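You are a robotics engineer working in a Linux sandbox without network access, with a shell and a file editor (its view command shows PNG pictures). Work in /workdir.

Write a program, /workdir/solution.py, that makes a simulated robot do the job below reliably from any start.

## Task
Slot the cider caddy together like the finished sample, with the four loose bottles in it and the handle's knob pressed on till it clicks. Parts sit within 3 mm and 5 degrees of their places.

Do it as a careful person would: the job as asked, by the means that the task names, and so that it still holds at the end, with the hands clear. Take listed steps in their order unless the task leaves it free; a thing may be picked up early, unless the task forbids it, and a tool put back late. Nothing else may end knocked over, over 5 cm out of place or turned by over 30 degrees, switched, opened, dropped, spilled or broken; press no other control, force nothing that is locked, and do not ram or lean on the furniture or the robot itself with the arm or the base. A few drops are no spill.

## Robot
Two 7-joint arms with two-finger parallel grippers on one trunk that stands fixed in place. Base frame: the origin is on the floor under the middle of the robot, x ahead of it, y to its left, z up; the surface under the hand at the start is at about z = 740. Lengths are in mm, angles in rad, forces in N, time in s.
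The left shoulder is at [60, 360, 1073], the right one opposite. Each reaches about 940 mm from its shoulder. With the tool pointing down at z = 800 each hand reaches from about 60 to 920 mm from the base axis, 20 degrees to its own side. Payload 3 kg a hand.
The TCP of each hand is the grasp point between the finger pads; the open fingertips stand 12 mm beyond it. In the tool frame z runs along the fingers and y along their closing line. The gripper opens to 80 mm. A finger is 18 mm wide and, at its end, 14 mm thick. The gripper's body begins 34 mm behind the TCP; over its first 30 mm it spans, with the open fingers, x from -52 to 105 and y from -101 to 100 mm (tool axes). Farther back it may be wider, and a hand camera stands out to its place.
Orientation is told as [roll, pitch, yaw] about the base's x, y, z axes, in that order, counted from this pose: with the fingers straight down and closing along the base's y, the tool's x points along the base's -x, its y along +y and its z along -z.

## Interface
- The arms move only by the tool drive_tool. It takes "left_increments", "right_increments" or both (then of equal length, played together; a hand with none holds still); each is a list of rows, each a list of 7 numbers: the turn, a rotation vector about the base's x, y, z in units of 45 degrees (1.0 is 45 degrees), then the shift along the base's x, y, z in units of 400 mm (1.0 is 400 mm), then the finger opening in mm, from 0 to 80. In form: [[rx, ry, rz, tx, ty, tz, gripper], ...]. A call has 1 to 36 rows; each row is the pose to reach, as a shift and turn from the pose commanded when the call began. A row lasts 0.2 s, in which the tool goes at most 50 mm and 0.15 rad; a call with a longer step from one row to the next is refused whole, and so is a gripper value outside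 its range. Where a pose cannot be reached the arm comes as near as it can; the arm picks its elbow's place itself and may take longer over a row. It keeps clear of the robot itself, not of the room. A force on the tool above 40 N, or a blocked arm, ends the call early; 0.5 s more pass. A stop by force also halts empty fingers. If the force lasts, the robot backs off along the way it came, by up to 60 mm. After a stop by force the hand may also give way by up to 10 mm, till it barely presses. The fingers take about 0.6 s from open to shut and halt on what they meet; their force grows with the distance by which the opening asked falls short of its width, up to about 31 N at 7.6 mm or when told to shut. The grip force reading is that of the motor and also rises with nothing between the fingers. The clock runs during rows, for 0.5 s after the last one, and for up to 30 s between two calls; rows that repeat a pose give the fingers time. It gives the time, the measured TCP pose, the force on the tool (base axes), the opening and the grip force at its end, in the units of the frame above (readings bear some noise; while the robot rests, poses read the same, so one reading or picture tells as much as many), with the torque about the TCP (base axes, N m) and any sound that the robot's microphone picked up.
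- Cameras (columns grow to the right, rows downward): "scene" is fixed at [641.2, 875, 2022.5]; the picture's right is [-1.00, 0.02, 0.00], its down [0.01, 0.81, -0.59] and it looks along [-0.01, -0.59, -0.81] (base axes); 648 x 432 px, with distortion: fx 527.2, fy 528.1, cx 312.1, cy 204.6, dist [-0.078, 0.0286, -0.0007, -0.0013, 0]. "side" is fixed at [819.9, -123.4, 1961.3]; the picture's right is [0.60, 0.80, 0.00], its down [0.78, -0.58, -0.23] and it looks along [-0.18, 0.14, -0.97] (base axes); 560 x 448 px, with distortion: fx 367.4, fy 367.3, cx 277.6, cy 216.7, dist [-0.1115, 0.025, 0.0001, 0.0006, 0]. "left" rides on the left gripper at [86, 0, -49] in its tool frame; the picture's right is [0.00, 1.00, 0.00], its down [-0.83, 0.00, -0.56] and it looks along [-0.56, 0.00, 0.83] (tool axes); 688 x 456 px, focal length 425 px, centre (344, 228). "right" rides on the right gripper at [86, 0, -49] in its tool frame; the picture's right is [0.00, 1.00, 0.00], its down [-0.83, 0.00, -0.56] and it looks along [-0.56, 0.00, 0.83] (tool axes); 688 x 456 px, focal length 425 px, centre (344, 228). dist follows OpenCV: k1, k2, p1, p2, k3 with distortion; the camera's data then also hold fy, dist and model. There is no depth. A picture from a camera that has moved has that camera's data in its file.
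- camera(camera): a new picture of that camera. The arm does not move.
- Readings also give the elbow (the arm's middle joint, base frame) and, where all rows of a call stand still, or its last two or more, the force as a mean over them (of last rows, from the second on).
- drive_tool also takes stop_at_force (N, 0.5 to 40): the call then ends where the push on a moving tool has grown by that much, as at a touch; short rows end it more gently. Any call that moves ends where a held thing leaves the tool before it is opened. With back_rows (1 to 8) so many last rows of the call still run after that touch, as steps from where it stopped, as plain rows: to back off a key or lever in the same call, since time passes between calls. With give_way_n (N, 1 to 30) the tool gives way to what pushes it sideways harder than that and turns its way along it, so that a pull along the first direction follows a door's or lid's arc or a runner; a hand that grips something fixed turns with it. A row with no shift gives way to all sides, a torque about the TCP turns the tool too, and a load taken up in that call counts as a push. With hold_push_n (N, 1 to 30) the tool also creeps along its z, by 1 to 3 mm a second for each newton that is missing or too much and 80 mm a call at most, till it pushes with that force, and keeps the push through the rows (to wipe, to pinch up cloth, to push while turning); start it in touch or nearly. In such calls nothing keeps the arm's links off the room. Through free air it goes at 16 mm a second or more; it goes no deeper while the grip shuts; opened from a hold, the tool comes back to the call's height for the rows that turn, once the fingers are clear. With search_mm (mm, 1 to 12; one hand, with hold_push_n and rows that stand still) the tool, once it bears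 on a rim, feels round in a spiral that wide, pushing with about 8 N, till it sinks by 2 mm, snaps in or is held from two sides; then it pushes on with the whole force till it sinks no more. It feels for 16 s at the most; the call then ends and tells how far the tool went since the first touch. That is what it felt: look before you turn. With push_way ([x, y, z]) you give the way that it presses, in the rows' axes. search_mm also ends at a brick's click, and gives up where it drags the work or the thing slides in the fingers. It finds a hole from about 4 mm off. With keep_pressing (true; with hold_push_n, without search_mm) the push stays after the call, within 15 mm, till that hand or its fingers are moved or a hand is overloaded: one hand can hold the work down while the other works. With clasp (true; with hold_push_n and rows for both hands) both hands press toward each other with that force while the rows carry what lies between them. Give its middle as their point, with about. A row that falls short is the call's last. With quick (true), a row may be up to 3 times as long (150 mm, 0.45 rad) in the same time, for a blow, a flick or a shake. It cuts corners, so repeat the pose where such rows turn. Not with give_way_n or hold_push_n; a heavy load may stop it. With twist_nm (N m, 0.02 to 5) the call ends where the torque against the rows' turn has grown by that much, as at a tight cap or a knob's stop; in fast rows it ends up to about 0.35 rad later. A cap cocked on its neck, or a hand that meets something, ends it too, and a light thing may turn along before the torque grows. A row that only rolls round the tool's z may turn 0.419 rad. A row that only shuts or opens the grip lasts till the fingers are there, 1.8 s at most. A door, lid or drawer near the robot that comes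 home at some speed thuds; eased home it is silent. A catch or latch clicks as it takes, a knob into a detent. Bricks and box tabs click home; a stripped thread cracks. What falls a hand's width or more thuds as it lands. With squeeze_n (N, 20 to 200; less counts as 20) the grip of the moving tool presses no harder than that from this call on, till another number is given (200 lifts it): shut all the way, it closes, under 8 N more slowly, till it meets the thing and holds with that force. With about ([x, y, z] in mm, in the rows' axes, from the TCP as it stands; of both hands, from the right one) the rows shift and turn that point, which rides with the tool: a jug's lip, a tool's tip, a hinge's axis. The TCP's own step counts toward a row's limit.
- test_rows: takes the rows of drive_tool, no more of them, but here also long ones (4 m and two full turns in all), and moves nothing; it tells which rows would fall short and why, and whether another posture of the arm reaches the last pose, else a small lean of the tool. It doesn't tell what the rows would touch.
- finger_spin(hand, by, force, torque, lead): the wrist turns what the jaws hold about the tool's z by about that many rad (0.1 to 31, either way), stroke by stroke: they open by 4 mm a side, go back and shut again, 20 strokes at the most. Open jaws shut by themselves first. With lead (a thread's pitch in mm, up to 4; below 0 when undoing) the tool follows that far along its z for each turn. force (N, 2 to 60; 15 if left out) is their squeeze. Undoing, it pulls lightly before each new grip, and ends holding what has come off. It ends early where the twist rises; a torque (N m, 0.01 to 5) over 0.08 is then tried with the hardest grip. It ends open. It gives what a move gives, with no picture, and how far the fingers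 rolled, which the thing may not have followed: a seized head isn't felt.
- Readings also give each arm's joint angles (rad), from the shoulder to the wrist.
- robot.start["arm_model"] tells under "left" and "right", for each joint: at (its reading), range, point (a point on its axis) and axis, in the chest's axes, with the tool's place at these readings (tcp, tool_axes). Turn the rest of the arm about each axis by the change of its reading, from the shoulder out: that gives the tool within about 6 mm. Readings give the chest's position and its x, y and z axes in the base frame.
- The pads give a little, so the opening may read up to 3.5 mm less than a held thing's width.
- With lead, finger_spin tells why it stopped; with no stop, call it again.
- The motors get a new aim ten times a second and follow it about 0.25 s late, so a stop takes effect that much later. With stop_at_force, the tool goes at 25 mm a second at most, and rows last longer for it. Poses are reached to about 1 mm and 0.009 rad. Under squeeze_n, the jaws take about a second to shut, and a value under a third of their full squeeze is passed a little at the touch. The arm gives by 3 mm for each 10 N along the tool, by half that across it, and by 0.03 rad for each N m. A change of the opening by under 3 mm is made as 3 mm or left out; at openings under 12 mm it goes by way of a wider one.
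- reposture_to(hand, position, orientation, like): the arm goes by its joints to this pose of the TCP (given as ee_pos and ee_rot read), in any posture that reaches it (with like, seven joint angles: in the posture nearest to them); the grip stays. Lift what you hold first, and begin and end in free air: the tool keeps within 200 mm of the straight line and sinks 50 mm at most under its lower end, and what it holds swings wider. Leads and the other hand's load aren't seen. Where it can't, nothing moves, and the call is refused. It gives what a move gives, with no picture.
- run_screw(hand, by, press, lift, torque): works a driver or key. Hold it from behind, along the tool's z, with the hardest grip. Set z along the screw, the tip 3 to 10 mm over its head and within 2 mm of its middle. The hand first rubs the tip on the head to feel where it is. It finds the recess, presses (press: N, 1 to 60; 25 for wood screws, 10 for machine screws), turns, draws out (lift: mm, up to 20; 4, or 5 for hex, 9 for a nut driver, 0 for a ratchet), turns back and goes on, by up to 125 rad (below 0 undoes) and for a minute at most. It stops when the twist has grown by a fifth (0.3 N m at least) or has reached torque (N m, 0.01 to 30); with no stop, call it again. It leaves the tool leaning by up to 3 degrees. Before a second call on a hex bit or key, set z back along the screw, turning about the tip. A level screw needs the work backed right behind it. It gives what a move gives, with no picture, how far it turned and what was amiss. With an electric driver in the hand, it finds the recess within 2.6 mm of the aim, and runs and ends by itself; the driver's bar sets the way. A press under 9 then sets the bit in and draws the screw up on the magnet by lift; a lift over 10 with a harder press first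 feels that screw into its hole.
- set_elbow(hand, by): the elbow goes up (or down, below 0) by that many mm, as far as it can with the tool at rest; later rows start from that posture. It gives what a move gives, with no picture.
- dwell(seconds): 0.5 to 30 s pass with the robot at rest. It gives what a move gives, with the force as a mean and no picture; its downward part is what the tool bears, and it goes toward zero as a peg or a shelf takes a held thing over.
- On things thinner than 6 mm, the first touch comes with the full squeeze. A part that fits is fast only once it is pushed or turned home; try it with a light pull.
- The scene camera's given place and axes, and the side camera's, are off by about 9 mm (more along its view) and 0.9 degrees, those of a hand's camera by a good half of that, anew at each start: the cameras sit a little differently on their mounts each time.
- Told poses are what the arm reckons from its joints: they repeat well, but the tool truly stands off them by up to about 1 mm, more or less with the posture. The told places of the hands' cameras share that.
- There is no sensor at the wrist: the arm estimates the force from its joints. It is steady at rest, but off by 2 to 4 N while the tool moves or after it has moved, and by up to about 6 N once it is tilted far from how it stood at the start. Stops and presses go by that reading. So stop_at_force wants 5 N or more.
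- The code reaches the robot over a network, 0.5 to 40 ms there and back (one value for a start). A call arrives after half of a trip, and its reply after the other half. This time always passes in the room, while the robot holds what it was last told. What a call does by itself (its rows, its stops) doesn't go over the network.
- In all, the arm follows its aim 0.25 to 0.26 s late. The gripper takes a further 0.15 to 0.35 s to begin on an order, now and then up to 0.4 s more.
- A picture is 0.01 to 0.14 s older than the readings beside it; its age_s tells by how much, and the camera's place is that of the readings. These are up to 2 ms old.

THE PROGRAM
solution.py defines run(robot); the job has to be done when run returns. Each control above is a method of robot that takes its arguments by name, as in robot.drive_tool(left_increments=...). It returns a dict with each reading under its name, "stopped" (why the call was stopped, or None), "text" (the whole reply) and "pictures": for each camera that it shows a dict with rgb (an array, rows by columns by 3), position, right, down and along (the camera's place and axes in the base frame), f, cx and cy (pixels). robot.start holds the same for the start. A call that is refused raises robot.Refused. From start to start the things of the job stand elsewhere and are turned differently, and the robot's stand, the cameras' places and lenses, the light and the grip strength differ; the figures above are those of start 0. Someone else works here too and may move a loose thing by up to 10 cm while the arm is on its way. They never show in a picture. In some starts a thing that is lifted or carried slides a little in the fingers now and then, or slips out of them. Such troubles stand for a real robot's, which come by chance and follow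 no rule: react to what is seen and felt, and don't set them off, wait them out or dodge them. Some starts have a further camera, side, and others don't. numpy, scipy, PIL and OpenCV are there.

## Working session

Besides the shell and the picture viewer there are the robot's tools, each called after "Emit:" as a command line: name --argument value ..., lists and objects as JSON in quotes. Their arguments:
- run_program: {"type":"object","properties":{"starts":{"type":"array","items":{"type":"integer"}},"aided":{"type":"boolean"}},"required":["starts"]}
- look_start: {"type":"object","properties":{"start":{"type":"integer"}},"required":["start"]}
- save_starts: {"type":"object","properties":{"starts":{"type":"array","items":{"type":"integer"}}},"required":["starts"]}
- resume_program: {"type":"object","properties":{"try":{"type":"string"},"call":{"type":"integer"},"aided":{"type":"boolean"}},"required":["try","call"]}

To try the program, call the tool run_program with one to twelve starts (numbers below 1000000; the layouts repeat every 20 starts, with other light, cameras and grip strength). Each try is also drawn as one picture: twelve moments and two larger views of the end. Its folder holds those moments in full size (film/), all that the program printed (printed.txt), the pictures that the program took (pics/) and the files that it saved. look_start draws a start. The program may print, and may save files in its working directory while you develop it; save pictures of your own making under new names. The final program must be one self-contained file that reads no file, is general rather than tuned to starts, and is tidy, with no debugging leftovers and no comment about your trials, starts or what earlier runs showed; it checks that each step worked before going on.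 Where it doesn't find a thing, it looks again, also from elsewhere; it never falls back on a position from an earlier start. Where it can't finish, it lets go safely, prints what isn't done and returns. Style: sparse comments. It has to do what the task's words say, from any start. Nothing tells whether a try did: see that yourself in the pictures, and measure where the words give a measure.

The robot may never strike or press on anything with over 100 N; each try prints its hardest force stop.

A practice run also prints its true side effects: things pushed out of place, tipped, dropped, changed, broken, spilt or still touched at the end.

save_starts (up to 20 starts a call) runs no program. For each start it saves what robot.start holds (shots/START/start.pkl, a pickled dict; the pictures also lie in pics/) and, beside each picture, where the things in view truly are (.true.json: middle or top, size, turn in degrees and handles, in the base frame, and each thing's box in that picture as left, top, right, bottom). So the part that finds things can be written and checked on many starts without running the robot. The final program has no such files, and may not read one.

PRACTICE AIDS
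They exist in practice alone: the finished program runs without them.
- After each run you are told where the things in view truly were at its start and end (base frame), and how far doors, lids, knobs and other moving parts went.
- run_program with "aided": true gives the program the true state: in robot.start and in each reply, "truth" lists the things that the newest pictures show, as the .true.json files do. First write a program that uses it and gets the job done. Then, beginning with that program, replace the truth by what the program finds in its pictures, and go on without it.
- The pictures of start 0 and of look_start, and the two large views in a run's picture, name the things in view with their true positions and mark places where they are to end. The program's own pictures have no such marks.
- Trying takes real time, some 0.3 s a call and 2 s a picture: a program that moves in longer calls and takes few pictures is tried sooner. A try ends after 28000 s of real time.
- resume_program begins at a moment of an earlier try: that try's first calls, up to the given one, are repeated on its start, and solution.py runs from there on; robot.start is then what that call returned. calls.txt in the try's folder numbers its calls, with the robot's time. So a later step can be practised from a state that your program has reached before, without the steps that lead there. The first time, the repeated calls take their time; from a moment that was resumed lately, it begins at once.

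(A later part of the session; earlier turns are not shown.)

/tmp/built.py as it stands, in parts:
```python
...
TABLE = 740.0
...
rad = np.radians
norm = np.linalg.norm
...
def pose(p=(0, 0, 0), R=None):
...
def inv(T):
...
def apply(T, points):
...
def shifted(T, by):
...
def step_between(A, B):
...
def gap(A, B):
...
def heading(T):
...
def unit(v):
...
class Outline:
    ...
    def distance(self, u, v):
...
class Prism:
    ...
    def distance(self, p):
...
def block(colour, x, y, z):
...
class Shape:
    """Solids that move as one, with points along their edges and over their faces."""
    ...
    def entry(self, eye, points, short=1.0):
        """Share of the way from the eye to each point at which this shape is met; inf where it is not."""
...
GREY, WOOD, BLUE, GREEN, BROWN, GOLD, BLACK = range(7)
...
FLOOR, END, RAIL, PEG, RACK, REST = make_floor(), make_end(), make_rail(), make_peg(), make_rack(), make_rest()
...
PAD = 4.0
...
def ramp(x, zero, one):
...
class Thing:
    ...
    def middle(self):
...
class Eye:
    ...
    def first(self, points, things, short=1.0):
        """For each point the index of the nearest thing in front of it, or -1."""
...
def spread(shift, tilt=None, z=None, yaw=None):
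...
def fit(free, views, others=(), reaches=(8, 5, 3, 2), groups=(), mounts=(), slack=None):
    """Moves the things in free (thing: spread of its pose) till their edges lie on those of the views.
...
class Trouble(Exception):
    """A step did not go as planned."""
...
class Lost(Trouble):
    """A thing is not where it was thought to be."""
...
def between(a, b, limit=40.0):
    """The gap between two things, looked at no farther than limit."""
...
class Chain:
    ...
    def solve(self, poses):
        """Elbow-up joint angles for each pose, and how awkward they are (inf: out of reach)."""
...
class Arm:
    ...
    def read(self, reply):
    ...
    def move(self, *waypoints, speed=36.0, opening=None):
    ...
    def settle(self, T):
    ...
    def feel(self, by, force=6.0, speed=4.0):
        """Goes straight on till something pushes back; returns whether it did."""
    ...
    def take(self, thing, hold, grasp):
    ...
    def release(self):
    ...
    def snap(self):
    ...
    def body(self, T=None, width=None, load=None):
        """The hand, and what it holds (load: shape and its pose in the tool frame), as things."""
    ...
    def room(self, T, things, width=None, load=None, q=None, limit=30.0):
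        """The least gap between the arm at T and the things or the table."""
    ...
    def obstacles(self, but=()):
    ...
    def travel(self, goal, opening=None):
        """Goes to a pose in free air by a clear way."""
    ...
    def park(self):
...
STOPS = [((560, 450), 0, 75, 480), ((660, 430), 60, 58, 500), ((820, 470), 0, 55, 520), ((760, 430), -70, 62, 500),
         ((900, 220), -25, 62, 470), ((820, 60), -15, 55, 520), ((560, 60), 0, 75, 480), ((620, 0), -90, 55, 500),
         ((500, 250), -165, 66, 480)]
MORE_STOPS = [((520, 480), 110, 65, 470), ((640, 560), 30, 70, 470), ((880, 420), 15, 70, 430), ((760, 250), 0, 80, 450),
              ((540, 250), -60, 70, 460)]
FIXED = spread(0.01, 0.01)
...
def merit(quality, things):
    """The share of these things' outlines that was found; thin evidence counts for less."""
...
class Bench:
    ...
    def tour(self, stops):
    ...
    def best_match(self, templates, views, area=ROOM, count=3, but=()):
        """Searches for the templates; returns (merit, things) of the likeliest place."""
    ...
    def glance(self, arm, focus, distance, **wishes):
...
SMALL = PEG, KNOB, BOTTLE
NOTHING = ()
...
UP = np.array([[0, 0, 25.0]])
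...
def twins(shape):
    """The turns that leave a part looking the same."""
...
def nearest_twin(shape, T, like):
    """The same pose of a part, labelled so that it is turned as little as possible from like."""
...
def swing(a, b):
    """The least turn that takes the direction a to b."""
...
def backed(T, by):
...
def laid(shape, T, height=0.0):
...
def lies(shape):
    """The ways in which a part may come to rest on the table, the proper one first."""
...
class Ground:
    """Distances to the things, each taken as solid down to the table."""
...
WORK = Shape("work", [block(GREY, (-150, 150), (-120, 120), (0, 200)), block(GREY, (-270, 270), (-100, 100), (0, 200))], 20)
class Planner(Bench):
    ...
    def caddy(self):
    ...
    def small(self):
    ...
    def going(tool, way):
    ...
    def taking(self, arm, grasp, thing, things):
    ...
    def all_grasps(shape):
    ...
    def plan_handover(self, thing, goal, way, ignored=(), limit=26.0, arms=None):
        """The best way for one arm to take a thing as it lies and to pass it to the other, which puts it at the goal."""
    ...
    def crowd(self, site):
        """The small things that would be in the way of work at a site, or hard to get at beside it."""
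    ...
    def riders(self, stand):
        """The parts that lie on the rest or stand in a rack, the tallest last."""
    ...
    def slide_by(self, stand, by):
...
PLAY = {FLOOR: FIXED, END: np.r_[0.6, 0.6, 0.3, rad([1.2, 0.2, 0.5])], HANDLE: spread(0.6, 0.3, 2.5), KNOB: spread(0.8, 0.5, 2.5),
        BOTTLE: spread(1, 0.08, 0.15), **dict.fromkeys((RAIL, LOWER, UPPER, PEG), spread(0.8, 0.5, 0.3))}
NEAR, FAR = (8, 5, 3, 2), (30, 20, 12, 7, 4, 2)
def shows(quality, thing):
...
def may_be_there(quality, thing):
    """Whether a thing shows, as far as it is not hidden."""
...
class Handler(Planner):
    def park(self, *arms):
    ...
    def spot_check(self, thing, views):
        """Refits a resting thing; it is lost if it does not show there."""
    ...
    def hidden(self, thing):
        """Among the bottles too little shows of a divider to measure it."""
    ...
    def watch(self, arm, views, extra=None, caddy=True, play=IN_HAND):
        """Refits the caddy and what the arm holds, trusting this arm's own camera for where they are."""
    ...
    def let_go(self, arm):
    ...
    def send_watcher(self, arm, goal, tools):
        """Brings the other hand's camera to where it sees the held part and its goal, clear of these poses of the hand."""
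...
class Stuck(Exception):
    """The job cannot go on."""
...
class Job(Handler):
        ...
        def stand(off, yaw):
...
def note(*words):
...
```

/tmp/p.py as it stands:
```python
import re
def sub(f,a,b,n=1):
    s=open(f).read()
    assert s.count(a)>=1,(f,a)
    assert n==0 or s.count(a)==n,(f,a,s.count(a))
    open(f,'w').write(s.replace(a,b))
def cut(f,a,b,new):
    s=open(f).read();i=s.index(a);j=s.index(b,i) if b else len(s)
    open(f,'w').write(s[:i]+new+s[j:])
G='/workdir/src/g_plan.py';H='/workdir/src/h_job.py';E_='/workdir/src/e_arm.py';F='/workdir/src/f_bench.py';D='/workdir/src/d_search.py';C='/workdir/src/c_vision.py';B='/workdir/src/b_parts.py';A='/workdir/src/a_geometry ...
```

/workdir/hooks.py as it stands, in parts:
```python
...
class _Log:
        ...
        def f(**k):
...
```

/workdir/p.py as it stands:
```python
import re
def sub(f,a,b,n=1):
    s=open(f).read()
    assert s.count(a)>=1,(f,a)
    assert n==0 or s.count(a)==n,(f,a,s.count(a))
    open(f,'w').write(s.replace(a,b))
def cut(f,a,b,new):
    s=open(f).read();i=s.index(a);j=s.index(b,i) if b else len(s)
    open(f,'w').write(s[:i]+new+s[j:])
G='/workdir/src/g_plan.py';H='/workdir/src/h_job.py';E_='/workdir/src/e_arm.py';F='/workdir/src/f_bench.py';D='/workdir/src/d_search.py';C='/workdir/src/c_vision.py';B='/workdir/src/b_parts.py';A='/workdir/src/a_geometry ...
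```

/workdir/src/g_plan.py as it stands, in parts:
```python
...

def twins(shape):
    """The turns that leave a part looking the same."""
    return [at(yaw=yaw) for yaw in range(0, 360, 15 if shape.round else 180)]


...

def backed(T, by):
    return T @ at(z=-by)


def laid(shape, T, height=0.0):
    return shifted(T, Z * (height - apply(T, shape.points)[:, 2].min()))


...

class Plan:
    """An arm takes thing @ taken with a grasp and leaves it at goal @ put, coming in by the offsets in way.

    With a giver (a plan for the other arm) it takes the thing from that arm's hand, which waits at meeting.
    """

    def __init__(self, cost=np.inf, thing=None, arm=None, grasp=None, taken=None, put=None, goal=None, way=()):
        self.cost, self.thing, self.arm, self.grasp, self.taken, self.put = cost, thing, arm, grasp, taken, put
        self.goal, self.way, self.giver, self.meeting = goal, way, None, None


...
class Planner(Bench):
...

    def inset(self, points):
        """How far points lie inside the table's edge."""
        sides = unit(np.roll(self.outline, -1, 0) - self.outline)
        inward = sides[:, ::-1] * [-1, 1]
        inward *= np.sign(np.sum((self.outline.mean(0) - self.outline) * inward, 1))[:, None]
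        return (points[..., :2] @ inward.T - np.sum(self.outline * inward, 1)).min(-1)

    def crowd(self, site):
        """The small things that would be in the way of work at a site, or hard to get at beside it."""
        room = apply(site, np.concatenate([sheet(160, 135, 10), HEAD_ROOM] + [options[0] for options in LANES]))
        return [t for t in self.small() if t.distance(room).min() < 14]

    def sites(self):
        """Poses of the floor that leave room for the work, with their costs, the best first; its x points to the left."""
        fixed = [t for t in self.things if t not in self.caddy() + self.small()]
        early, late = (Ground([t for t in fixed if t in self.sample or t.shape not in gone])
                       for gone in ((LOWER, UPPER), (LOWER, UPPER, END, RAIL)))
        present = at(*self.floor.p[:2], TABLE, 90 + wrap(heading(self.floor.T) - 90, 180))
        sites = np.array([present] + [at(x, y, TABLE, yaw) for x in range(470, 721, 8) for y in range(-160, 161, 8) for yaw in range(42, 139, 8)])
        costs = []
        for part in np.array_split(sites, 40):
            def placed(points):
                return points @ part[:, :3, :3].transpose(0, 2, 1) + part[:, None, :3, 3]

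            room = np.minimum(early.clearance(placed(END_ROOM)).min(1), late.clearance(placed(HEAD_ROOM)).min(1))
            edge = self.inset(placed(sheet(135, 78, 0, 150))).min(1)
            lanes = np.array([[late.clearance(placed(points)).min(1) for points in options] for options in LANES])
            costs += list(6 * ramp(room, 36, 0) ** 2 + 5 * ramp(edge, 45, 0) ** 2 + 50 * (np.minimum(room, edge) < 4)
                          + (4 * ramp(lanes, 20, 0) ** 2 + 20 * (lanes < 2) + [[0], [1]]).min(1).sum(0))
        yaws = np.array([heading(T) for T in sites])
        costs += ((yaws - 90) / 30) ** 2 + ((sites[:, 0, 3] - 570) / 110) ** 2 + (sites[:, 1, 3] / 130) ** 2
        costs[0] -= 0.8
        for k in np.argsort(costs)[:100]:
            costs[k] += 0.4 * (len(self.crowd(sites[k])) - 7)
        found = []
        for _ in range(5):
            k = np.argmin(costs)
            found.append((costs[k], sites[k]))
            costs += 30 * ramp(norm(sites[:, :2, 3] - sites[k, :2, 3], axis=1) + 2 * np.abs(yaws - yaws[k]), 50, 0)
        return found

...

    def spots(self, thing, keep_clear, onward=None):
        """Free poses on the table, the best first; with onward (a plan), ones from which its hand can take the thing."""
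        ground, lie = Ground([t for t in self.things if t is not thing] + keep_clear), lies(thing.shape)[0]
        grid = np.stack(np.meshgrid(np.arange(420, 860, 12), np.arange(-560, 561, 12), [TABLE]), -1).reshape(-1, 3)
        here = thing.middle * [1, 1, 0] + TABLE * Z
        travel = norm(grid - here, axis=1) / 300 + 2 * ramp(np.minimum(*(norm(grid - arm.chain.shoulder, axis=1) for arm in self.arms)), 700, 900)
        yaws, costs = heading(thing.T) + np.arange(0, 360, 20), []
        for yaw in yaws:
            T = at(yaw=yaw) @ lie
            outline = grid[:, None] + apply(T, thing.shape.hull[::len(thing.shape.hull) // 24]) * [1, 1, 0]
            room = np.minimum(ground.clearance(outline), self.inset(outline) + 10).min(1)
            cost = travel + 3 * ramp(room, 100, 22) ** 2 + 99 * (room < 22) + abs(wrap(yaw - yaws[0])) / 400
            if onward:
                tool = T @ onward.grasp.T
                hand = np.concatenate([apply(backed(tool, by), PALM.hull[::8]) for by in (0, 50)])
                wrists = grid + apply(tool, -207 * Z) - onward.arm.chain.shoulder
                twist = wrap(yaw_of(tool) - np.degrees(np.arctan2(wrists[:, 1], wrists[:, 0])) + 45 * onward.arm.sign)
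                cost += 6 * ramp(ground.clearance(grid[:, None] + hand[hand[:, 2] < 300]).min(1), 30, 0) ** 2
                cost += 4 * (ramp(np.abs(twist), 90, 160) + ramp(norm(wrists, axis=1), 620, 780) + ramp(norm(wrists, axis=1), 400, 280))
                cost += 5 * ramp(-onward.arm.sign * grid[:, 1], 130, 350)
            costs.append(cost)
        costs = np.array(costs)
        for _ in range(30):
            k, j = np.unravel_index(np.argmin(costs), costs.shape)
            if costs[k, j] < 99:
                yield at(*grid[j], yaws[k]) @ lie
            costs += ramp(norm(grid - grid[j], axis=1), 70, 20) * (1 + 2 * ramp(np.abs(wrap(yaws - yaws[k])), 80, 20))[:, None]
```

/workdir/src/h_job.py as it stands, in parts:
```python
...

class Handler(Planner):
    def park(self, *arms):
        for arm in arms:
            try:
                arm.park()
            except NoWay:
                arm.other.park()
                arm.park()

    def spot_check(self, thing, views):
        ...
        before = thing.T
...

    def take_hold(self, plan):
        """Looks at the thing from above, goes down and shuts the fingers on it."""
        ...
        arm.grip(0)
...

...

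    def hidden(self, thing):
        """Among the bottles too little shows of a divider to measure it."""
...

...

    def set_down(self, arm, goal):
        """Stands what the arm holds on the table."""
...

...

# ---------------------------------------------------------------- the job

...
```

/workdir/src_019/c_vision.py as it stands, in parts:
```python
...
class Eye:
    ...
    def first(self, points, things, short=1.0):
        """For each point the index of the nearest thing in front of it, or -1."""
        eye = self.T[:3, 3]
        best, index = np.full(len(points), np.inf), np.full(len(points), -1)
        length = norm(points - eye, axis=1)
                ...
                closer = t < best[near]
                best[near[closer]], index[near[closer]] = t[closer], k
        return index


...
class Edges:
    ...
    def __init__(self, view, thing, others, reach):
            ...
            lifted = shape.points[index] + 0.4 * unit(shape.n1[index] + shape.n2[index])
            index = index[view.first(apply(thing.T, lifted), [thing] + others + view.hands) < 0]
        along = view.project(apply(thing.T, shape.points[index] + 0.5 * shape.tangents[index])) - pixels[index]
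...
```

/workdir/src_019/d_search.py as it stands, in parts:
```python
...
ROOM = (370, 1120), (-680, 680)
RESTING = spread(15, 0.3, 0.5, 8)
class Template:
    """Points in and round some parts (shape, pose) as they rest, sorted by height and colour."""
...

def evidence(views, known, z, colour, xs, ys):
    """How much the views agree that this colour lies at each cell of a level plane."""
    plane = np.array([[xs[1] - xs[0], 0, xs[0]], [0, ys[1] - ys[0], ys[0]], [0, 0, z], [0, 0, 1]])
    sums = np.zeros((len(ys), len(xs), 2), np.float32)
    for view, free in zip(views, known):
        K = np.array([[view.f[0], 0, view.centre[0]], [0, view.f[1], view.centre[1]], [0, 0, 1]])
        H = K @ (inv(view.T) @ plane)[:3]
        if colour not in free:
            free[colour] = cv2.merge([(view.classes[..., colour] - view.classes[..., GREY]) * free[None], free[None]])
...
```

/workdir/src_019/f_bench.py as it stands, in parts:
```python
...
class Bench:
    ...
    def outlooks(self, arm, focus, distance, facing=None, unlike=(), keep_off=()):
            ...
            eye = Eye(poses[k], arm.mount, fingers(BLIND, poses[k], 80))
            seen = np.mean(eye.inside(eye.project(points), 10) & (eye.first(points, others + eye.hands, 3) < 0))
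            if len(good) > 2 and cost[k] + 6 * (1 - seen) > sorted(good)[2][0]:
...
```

View /workdir/v/a.png

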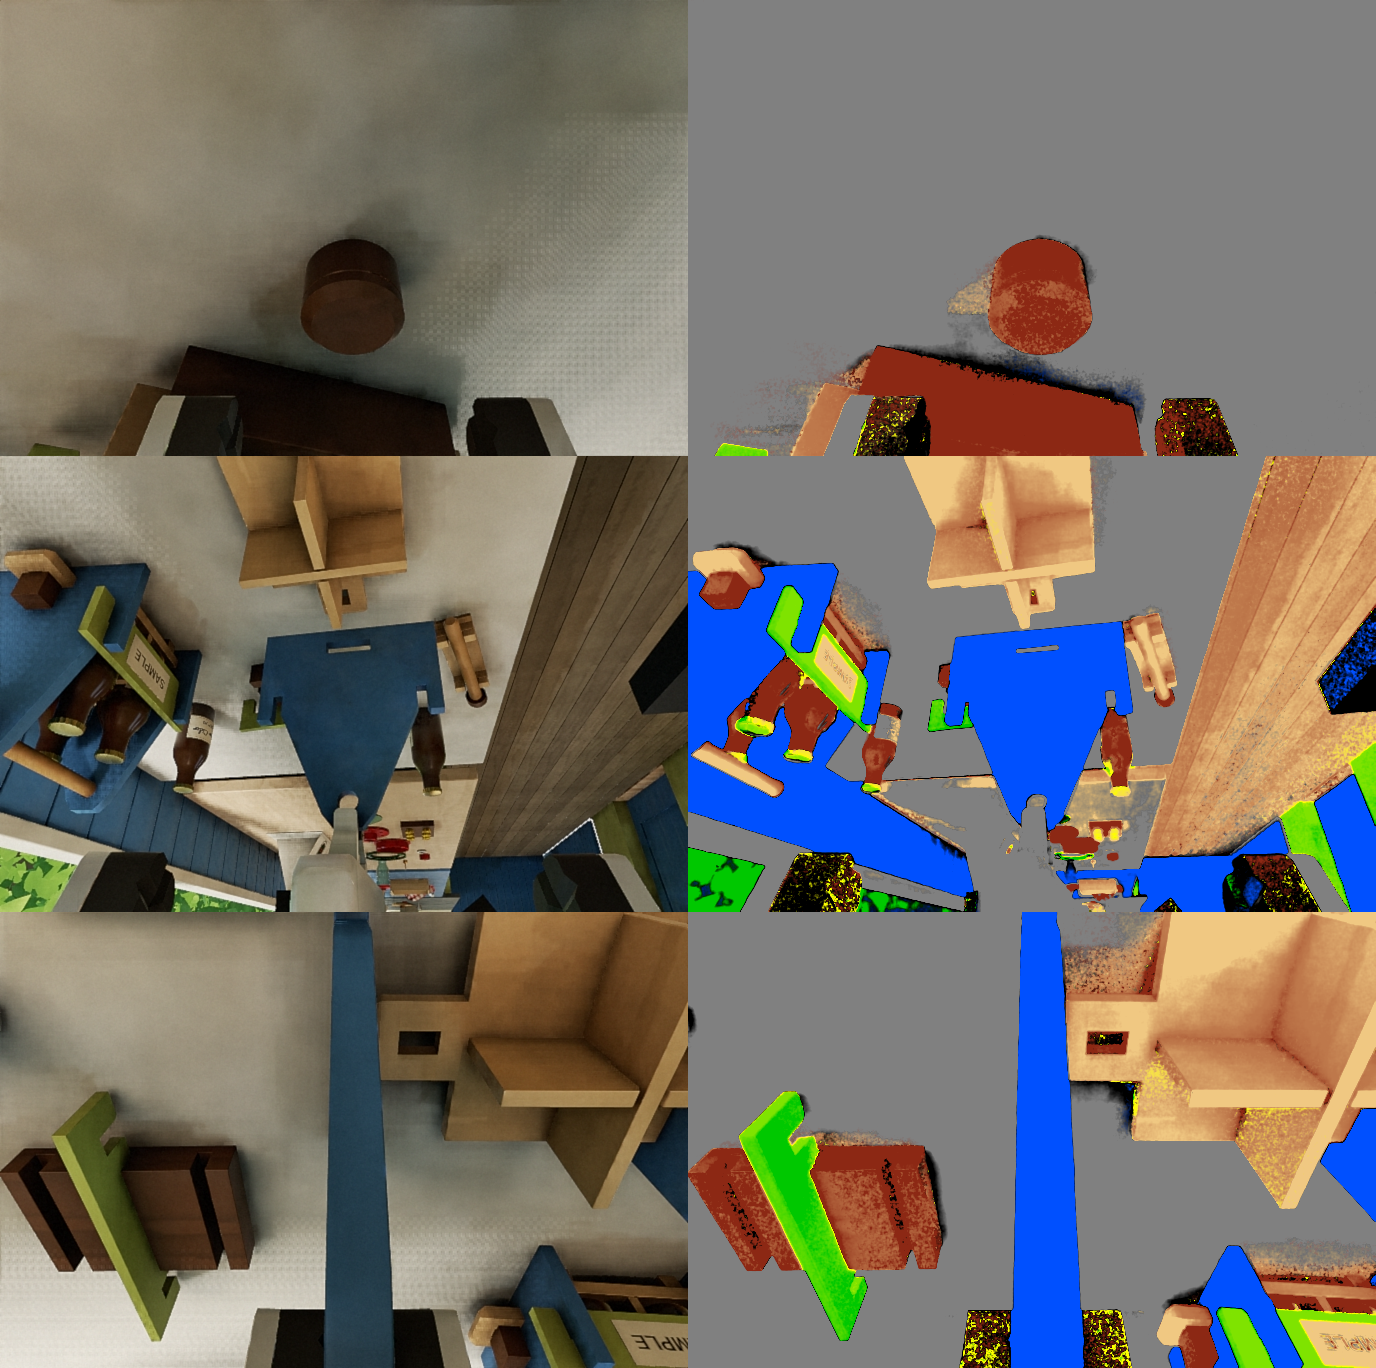

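```bash
cd /workdir && cat > q.py <<'EOF'
from p import *
# vision: first returns share too
sub(C,'"""For each point the index of the nearest thing in front of it, or -1."""','"""For each point the index of the nearest thing in front of it (or -1), and the share of the way to it."""')
sub(C,'best, index = np.full(len(points), np.inf), np.full(len(points), -1)','best, index = np.ones(len(points)), np.full(len(points), -1)')
sub(C,"                best[near[closer]], index[near[closer]] = t[closer], k\n        return index","                best[near[closer]], index[near[closer]] = t[closer], k\n        return index, best")
sub(C,"[thing] + others + view.hands) < 0]","[thing] + others + view.hands)[0] < 0]")
sub(F,"eye.first(points, others + eye.hands, 3) < 0","eye.first(points, others + eye.hands, 3)[0] < 0")
# move twins, nearest_twin, swing, laid, lies, inset into search
g=open(G).read()
i=g.index('def twins(shape):');j=g.index('def backed(T, by):');tw=g[i:j];g=g[:i]+g[j:]
i=g.index('def laid(shape');j=g.index('class Plan:');la=g[i:j];g=g[:i]+g[j:]
i=g.index('    def inset(self, points):');j=g.index('    def crowd(');g=g[:i]+g[j:]
g=g.replace('self.inset(','inset(self.outline, ')
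open(G,'w').write(g)
open(D,'a').write('''

def inset(outline, points):
    """How far points lie inside the table's edge."""
    inward = unit(np.roll(outline, -1, 0) - outline)[:, ::-1] * [-1, 1]
    inward *= np.sign(np.sum((outline.mean(0) - outline) * inward, 1))[:, None]
    return (points[..., :2] @ inward.T - np.sum(outline * inward, 1)).min(-1)


# ---------------------------------------------------------------- finding a part that lies anyhow

'''+tw+la+'''def settled(shape, T):
    """The nearest pose in which a part lies plainly on the table, if T is near one."""
    up = T[2, :3]
    rests = [(lie @ twin)[2, :3] for lie in lies(shape) for twin in twins(shape)]
    rest = max(rests, key=lambda rest: rest @ up)
    R = swing(T[:3, :3] @ rest, Z) @ T[:3, :3]
    result = laid(shape, pose(apply(T, shape.middle) - R @ shape.middle, R), TABLE)
    return result if rest @ up > np.cos(rad(12)) and abs(apply(result, shape.middle)[2] - apply(T, shape.middle)[2]) < 4 else None


def levelled(shape, T):
    """The same pose of a round part, labelled so that its y is level."""
    return T @ at(yaw=np.degrees(np.arctan2(T[2, 1], T[2, 0]))) if shape.round else T


def backdrop(view, known, outline):
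    """For each pixel the depth of what is known to be there, and the colours that this may have."""
    pixels = np.stack(np.meshgrid(*(np.arange(1, n, 3) for n in view.size)), -1)
    eye, rays, things = view.T[:3, 3], view.rays(pixels).reshape(-1, 3), known + view.hands
    depth = (TABLE - eye[2]) / np.minimum(rays[:, 2], -0.1)
    ends = eye + rays * depth[:, None]
    index, share = view.first(ends, things, 0)
    palette = [[any(solid.colour in (c, BLACK) for solid in t.shape.solids) for c in range(6)] for t in things] + [[False] * 6]
    colours = np.array(palette)[index] | ((index < 0) & (inset(outline, ends) < 8))[:, None]
    layers = [cv2.dilate(layer.reshape(pixels.shape[:2]).astype(np.float32), None) for layer in (-depth * share, *colours.T)]
    layers = [cv2.resize(layer, tuple(view.size), interpolation=cv2.INTER_NEAREST) for layer in layers]
    return -layers[0], layers[1:]


class Clues:
    """How much the views speak for something unknown of each colour, at each cell of the space over an area."""
    CELL, LEVELS = 3.0, 80

    def __init__(self, colours, views, known, outline, area):
        xs, ys = (np.arange(*span, self.CELL, dtype=np.float32) for span in area)
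        self.colours, self.low = colours, np.array([xs[0], ys[0], TABLE - self.CELL / 2])
        self.votes = np.full((len(colours), self.LEVELS, len(ys), len(xs)), -1, np.float32)
        images = []
        for view in views:
            depth, expected = backdrop(view, known, outline)
            images.append(cv2.merge([depth] + [view.classes[..., c] * (1.7 - 0.8 * expected[c]) - 0.7 for c in colours]))
        for k in range(1, self.LEVELS - 1):
            total, count = 0, 0.7
            for view, image in zip(views, images):
                H = level_to_picture(view, xs, ys, self.low[2] + k * self.CELL)
                layer = cv2.warpPerspective(image, H, (len(xs), len(ys)), flags=cv2.INTER_NEAREST | cv2.WARP_INVERSE_MAP)
                depth = H[2, 0] * np.arange(len(xs)) + H[2, 1] * np.arange(len(ys))[:, None] + H[2, 2]
                seen = ((depth > 30) & (depth < layer[..., 0] + 2))[..., None]
                total, count = total + layer[..., 1:] * seen, count + seen
            self.votes[:, k] = np.moveaxis(total / count, -1, 0)

    def at(self, colours, points):
        cells = ((points - self.low) / self.CELL).T[::-1]
        planes = np.searchsorted(self.colours, colours)
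        return np.array([ndimage.map_coordinates(self.votes[c], cells[:, k], order=1, mode="nearest") for k, c in enumerate(planes)]).T

    def likely_poses(self, shape, count=8, swarm=2400):
        """Poses (score, pose) that fit the clues, found by letting a swarm of guesses climb."""
        random = np.random.default_rng(0)
        outward = unit(shape.n1 + shape.n2)
        inner, outer = shape.points - 3 * outward, shape.points + 7 * outward
        own, free = (random.permutation(np.flatnonzero(ok))[:n] for ok, n in ((shape.distance(inner) < -1, 60), (shape.distance(outer) > 5, 30)))
        points, colours = np.r_[inner[own], outer[free]] - shape.middle, shape.colours[np.r_[own, free]]

        def score(R, p):
            votes = self.at(colours, points @ R.transpose(0, 2, 1) + p[:, None])
            return votes[:, :len(own)].mean(1) - 0.3 * votes[:, len(own):].clip(0).mean(1)

        main = self.votes[self.colours.index(np.bincount(colours).argmax())]
        cells = np.argwhere(main > 0.05)
        if not len(cells):
            return []
        odds = main[tuple(cells.T)].astype(float) ** 4
        starts = self.low + self.CELL * random.choice(cells, swarm, p=odds / odds.sum())[:, ::-1]
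        rests = np.array(lies(shape))[random.integers(len(lies(shape)), size=swarm)]
        R = Rotation.from_rotvec(random.uniform(0, 2 * np.pi, (swarm, 1)) * Z).as_matrix() @ rests[:, :3, :3]
        R[::3] = Rotation.from_quat(random.normal(size=(len(R[::3]), 4))).as_matrix()
        p = starts - R @ points[0]
        p[1::3, 2] = TABLE + (rests[:, 2, 3] + rests[:, 2, :3] @ shape.middle)[1::3]
        scores = score(R, p)
        for stride in np.geomspace(4 + shape.radius / 5, 1, 90):
            step = random.normal(size=(swarm, 6)) * stride * (random.random((swarm, 6)) < 0.5)
            tried = Rotation.from_rotvec(step[:, 3:] / shape.radius * 1.5).as_matrix() @ R, p + step[:, :3]
            new = score(*tried)
            better = new > scores
            R[better], p[better], scores[better] = tried[0][better], tried[1][better], new[better]
        found = []
        for k in np.argsort(-scores)[:swarm // 4]:
            T = pose(p[k] - R[k] @ shape.middle, R[k])
            if len(found) < count and all(np.any(np.array(gap(nearest_twin(shape, T, other), other)) > (10, 20)) for _, other in found):
                found.append((scores[k], T))
        return found
''')
sub(D,'''def evidence(views''','''def level_to_picture(view, xs, ys, z):
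    """The homography from the cells of a level plane to the pixels of a view."""
    plane = np.array([[xs[1] - xs[0], 0, xs[0]], [0, ys[1] - ys[0], ys[0]], [0, 0, z], [0, 0, 1]])
    K = np.array([[view.f[0], 0, view.centre[0]], [0, view.f[1], view.centre[1]], [0, 0, 1]])
    return K @ (inv(view.T) @ plane)[:3]


def evidence(views''')
sub(D,'''    plane = np.array([[xs[1] - xs[0], 0, xs[0]], [0, ys[1] - ys[0], ys[0]], [0, 0, z], [0, 0, 1]])
    sums''','''    sums''')
sub(D,'''        K = np.array([[view.f[0], 0, view.centre[0]], [0, view.f[1], view.centre[1]], [0, 0, 1]])
        H = K @ (inv(view.T) @ plane)[:3]
''','''        H = level_to_picture(view, xs, ys, z)
''')
sub(D,'p = starts - R @ points[0]','p = starts - (R @ points[random.integers(len(own), size=swarm), :, None])[..., 0]')

# planner bits
sub(G,'''    def spots(self, thing, keep_clear, onward=None):
        """Free poses on the table, the best first; with onward (a plan), ones from which its hand can take the thing."""
        ground, lie = Ground([t for t in self.things if t is not thing] + keep_clear), lies(thing.shape)[0]
''','''    def spots(self, thing, lie, keep_clear, onward=None):
        """Free poses on the table, the best first; with onward (a plan), ones from which its hand can take the thing."""
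        ground = Ground([t for t in self.things if t is not thing] + keep_clear)
''')

# handler
cut(H,'    def take_hold(self, plan):','    def hidden(self, thing):','''    def close_on(self, arm, thing, grasp):
        """Goes the last of the way to a thing and shuts the fingers on it."""
        tool = thing.T @ grasp.T
        arm.settle(backed(tool, 24))
        if arm.feel((tool - arm.T)[:3, 3], 7) and gap(arm.T, tool)[0] > 3:
            raise Lost(thing)
        arm.grip(0)
        note("grip", thing.name, arm.width, step_between(tool, arm.T))
        if not -4.5 < arm.width - grasp.width < 1.5:
            arm.grip(grasp.opening)
            raise Lost(thing)
        pad = inv(arm.T) @ tool @ at(z=PAD)
        squared = pose(pad[:3, 3] * [1, 0, 1], swing(pad[:3, 1], Y) @ pad[:3, :3])
        arm.take(thing, squared @ at(z=-PAD) @ inv(grasp.T), grasp)

    def take_hold(self, plan):
        """Looks at the thing from above, goes down and shuts the fingers on it."""
        arm, thing, grasp = plan.arm, plan.thing, plan.grasp
        self.park(arm.other)
        thing.T = thing.T @ plan.taken
        arm.travel(backed(thing.T @ grasp.T, 75), grasp.opening)
        for back in (75, 40):
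            if back < 75:
                arm.move(backed(thing.T @ grasp.T, back), speed=16)
            before = thing.T
            shift, degrees = self.spot_check(thing, [arm.snap()])
            thing.T = nearest_twin(thing.shape, thing.T, before)
            if shift > 10 or degrees > 12:
                raise Trouble(f"the {thing.name} had moved")
        self.close_on(arm, thing, grasp)

    def hand_over(self, plan):
        taker, giver, thing = plan.arm, plan.giver.arm, plan.thing
        giver.travel(plan.meeting)
        giver.take(thing, giver.hold @ plan.taken, giver.grasp)
        taker.travel(backed(thing.T @ plan.grasp.T, 75), plan.grasp.opening)
        self.watch(giver, [giver.snap(), taker.snap()], caddy=False)
        tool = thing.T @ plan.grasp.T
        if min(between(a, b, 5) for a in taker.body(tool, plan.grasp.opening) for b in giver.body(load=NOTHING)) < 0.5:
            raise Trouble(f"the {thing.name} has shifted in the fingers")
        taker.move(backed(tool, 50), speed=12)
        self.close_on(taker, thing, plan.grasp)
        giver.release()
        giver.move(backed(giver.T, 75), speed=10)
        giver.park()

    def pick(self, plan):
        if plan.giver:
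            self.pick(plan.giver)
            self.hand_over(plan)
        else:
            self.attempt = plan
            self.take_hold(plan)
            plan.arm.move(shifted(plan.arm.T, 40 * Z), speed=10)

''')
sub(H,'''class Handler(Planner):
''','''class Handler(Planner):
    def __init__(self, robot):
        super().__init__(robot)
        self.attempt, self.missing = None, []

''')
cut(H,'    def set_down(self, arm, goal):','''# ---------------------------------------------------------------- the job''','''    def mind_hold(self, arm, goal):
        """Makes sure that the hand has room at the goal, as the thing now lies in it."""
        tool = goal @ inv(arm.hold)
        q, awkward = arm.chain.solve([tool])
        if np.isinf(awkward[0]) or arm.room(tool, arm.obstacles(), arm.grasp.release, NOTHING, q[0]) < -1:
            raise Trouble(f"the {arm.held.name} has shifted in the fingers")

    def set_down(self, arm, goal):
        """Stands what the arm holds on the table."""
        thing = arm.held
        arm.travel(shifted(goal @ inv(arm.hold), 25 * Z))
        self.send_watcher(arm, goal, self.going(goal @ inv(arm.hold), UP))
        self.watch(arm, [arm.snap(), arm.other.snap()], caddy=False)
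        self.mind_hold(arm, goal)
        arm.settle(shifted(goal @ inv(arm.hold), 8 * Z))
        if not arm.feel(-16 * Z, 6, 1.5):
            note("no touch")
        self.let_go(arm)
        thing.T = shifted(goal, (thing.p - goal[:3, 3]) * [1, 1, 0])
        self.spot_check(thing, [arm.snap(), arm.other.snap()])

    def shift(self, thing, keep_clear=(), onward=None, both_hands=False):
        """Moves a thing out of the way of the work or, with onward (a plan), to where that plan's hand can take it."""
        others = [t for t in self.things if t is not thing]
        spots = self.spots(thing, lies(thing.shape)[0], [] if onward else [Thing(WORK, self.site), *keep_clear], onward)
        if onward:
            limit = 8.5 + 2 * self.regrasps[thing] + 3 * (thing.shape not in SMALL) - onward.cost
            spots = (spot for spot in spots if self.taking(onward.arm, onward.grasp, Thing(thing.shape, spot), others)[0] < limit)
        for spot in itertools.islice(spots, 3 if both_hands else None):
            plan = self.plan_handover(thing, spot, UP) if both_hands else self.plan(thing, spot, UP, limit=14, grasps=self.all_grasps(thing.shape))
            if plan.arm:
                note("shift", thing.name, spot[:3, 3], heading(spot), plan.arm.side + "+" * both_hands, plan.cost)
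                self.pick(plan)
                self.set_down(plan.arm, spot @ plan.put)
                self.regrasps[thing] += bool(onward)
                self.misses = Counter({key: count for key, count in self.misses.items() if key[0] is not thing})
                return True
        return False

    def clear(self, parts, but=None):
        """Moves one of the small things that stand among these parts; returns whether it did."""
        things = [t for t in self.small() if t is not but and any(between(part, t, 10) < 10 for part in parts)]
        return any(self.shift(t, parts, both_hands=both) for both in (False, True) for t in things)

    def slide(self, stand, goal):
        """Draws the holder or the rest along the table, or a rack by the end that stands in it."""
        load, by = [stand] + self.riders(stand), goal[:3, 3] - stand.p
        if self.clear([Thing(t.shape, shifted(t.T, by)) for t in load]):
            return False
        grip = load[-1] if stand.shape is RACK else stand
        plan = self.plan(grip, shifted(grip.T, by), [], load, limit=14)
        note("slide", stand.name, by, plan.cost)
        if plan.arm:
            self.take_hold(plan)
            start, plan.arm.held = plan.arm.T[:3, 3], None
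            plan.arm.feel(by * [1, 1, 0], 12, 2)
            self.slide_by(stand, plan.arm.T[:3, 3] - start)
            self.let_go(plan.arm)
            view = self.glance(plan.arm, load, 300)
            for thing in load:
                self.spot_check(thing, [view])
        return True

    def look_round(self, focus, distance, count, views=()):
        """Further pictures of some things, from several sides and by both hands."""
        views, goal = list(views), len(views) + count
        for arm in sorted(self.arms, key=lambda arm: -arm.sign * focus[0].middle[1]):
            self.park(arm.other)
            with suppress(NoWay):
                while len(views) < goal:
                    views.append(self.glance(arm, focus, distance, unlike=views))
                    if len(views) == goal - count // 2 and abs(focus[0].middle[1]) < 250:
                        break
            if len(views) == goal:
                break
        return views

    def look_about(self, point):
        """Pictures of the table round a point, from high enough to clear whatever lies there."""
        space = Thing(SPACE, at(*point[:2], TABLE))
        self.park(*self.arms)
        self.things.append(space)
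        try:
            return self.look_round([space], 360, 4)
        finally:
            self.things.remove(space)

    def rate(self, thing, views, reaches):
        """Fits a thing that may lie anyhow; returns how well it shows."""
        quality = fit({thing: spread(6, 10)}, views, self.things, reaches)
        thing.T = levelled(thing.shape, thing.T)
        rest = settled(thing.shape, thing.T)
        if rest is not None:
            resting = Thing(thing.shape, rest)
            plain = fit({resting: FIXED}, views, [t for t in self.things if t is not thing], (4, 2), [([resting], pose(resting.middle), RESTING)])
            if merit(plain, [resting]) > merit(quality, [thing]) - 0.06:
                thing.T, quality[thing] = resting.T, plain[resting]
        return merit(quality, [thing])

    def hunt(self, thing, views, area):
        """Puts a thing where the views speak most for it; returns how well it shows there."""
        clues = Clues(sorted(set(thing.shape.colours)), views, self.things, self.outline, area)
        rated = []
        for score, T in clues.likely_poses(thing.shape) + [(0.2, thing.T)]:
            guess = Thing(thing.shape, T)
            share = self.rate(guess, views, (10, 6, 4, 2))
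            clearance = min(guess.lowest - TABLE, *(between(guess, t, 20) for t in self.things))
            rated.append((share + 0.5 * score - ramp(abs(clearance), 2.5, 15), share, guess.T))
            note("  guess", round(score, 2), round(share, 2), round(clearance, 1), guess.middle, guess.T[2, :3])
        _, share, thing.T = max(rated, key=lambda entry: entry[0])
        return share

    def find_again(self, thing):
        """Finds a thing that was moved or has fallen; returns the pictures of it."""
        if thing in self.things:
            self.things.remove(thing)
        views = self.look_about(thing.middle)
        area = [(c - 260, c + 260) for c in thing.middle[:2]]
        for stops in (STOPS, MORE_STOPS, None):
            for _ in range(2):
                if self.hunt(thing, views, area) < 0.25:
                    break
                self.things.append(thing)
                count = len(views)
                views = self.look_round([thing], 170 + thing.shape.radius, 2, views[:0]) + views
                share = self.rate(thing, views[:len(views) - count + 4], NEAR)
                note("found", thing.name, round(share, 2), thing.middle, thing.T[2, :3])
                if share > thing.shape.enough:
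                    return views
                self.things.remove(thing)
            views, area = views + self.tour(stops or []), ROOM
        raise Stuck(f"the {thing.name} cannot be found")

    def find_caddy(self):
        """Finds the floor again with all that stands on it."""
        members, centre = self.caddy(), self.floor.middle
        templates = [Template([(t.shape, inv(self.floor.T) @ t.T) for t in members], 360, 20)]
        views = self.look_about(centre)
        share, found = self.best_match(templates, views, [(c - 190, c + 190) for c in centre[:2]], 5, members)
        note("caddy", share, found and found[0].T)
        if share < 0.4:
            raise Stuck("the caddy cannot be found")
        for member, match in zip(members, found):
            member.T = match.T
        return views

    def review(self, point, views):
        """Measures again what stands round a point, and counts as missing what no longer shows."""
        members = self.caddy() if len(self.caddy()) > 1 else []
        near = [t for t in self.things if t not in self.sample and norm((t.middle - point)[:2]) < 130 + t.shape.radius]
        if set(near) & set(members):
            shown = [t for t in members if not self.hidden(t)]
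            quality = self.watch(self.right, views, {t: 2 * PLAY[t.shape] for t in shown})
            self.missing += [t for t in shown[1:] if not may_be_there(quality, t)]
        for thing in near:
            if thing not in members and not may_be_there(fit({Thing(thing.shape, thing.T): FIXED}, views, [t for t in self.things if t is not thing], (2,)), None):
                self.missing.append(thing)


SPACE = Shape("space", [block(GREY, (-130, 130), (-130, 130), (0, 170))], 20)


''')
EOF
python3 q.py; grep -n "def twins" -A28 src/d_search.py | head -50
```

```text
100:def twins(shape):
101-    """The turns that leave a part looking the same."""
102-    return [at(yaw=yaw) for yaw in range(0, 360, 15 if shape.round else 180)]
103-
104-
105-def nearest_twin(shape, T, like):
106-    """The same pose of a part, labelled so that it is turned as little as possible from like."""
107-    D = inv(T) @ like
108-    yaw = np.degrees(np.arctan2(D[1, 0] - D[0, 1], D[0, 0] + D[1, 1]))
109-    return T @ at(yaw=yaw if shape.round else 180 * round(yaw / 180))
110-
111-
112-def swing(a, b):
113-    """The least turn that takes the direction a to b."""
114-    axis = np.cross(unit(a), unit(b))
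115-    return turn(unit(axis) * np.arctan2(norm(axis), unit(a) @ unit(b)))
116-
117-
118-def laid(shape, T, height=0.0):
119-    return shifted(T, Z * (height - apply(T, shape.points)[:, 2].min()))
120-
121-
122-def lies(shape):
123-    """The ways in which a part may come to rest on the table, the proper one first."""
124-    flat = spin(X, 90)
125-    turns = {FLOOR: [at()], HANDLE: [spin(X, 92)], BOTTLE: [at(), flat], KNOB: [at(), flat, spin(X, 180)],
126-             PEG: [at(), flat, spin(Y, 90), spin(X, 180)]}.get(shape, [at(), flat])
127-    return [laid(shape, shifted(T, -apply(T, shape.middle))) for T in turns]
128-
```

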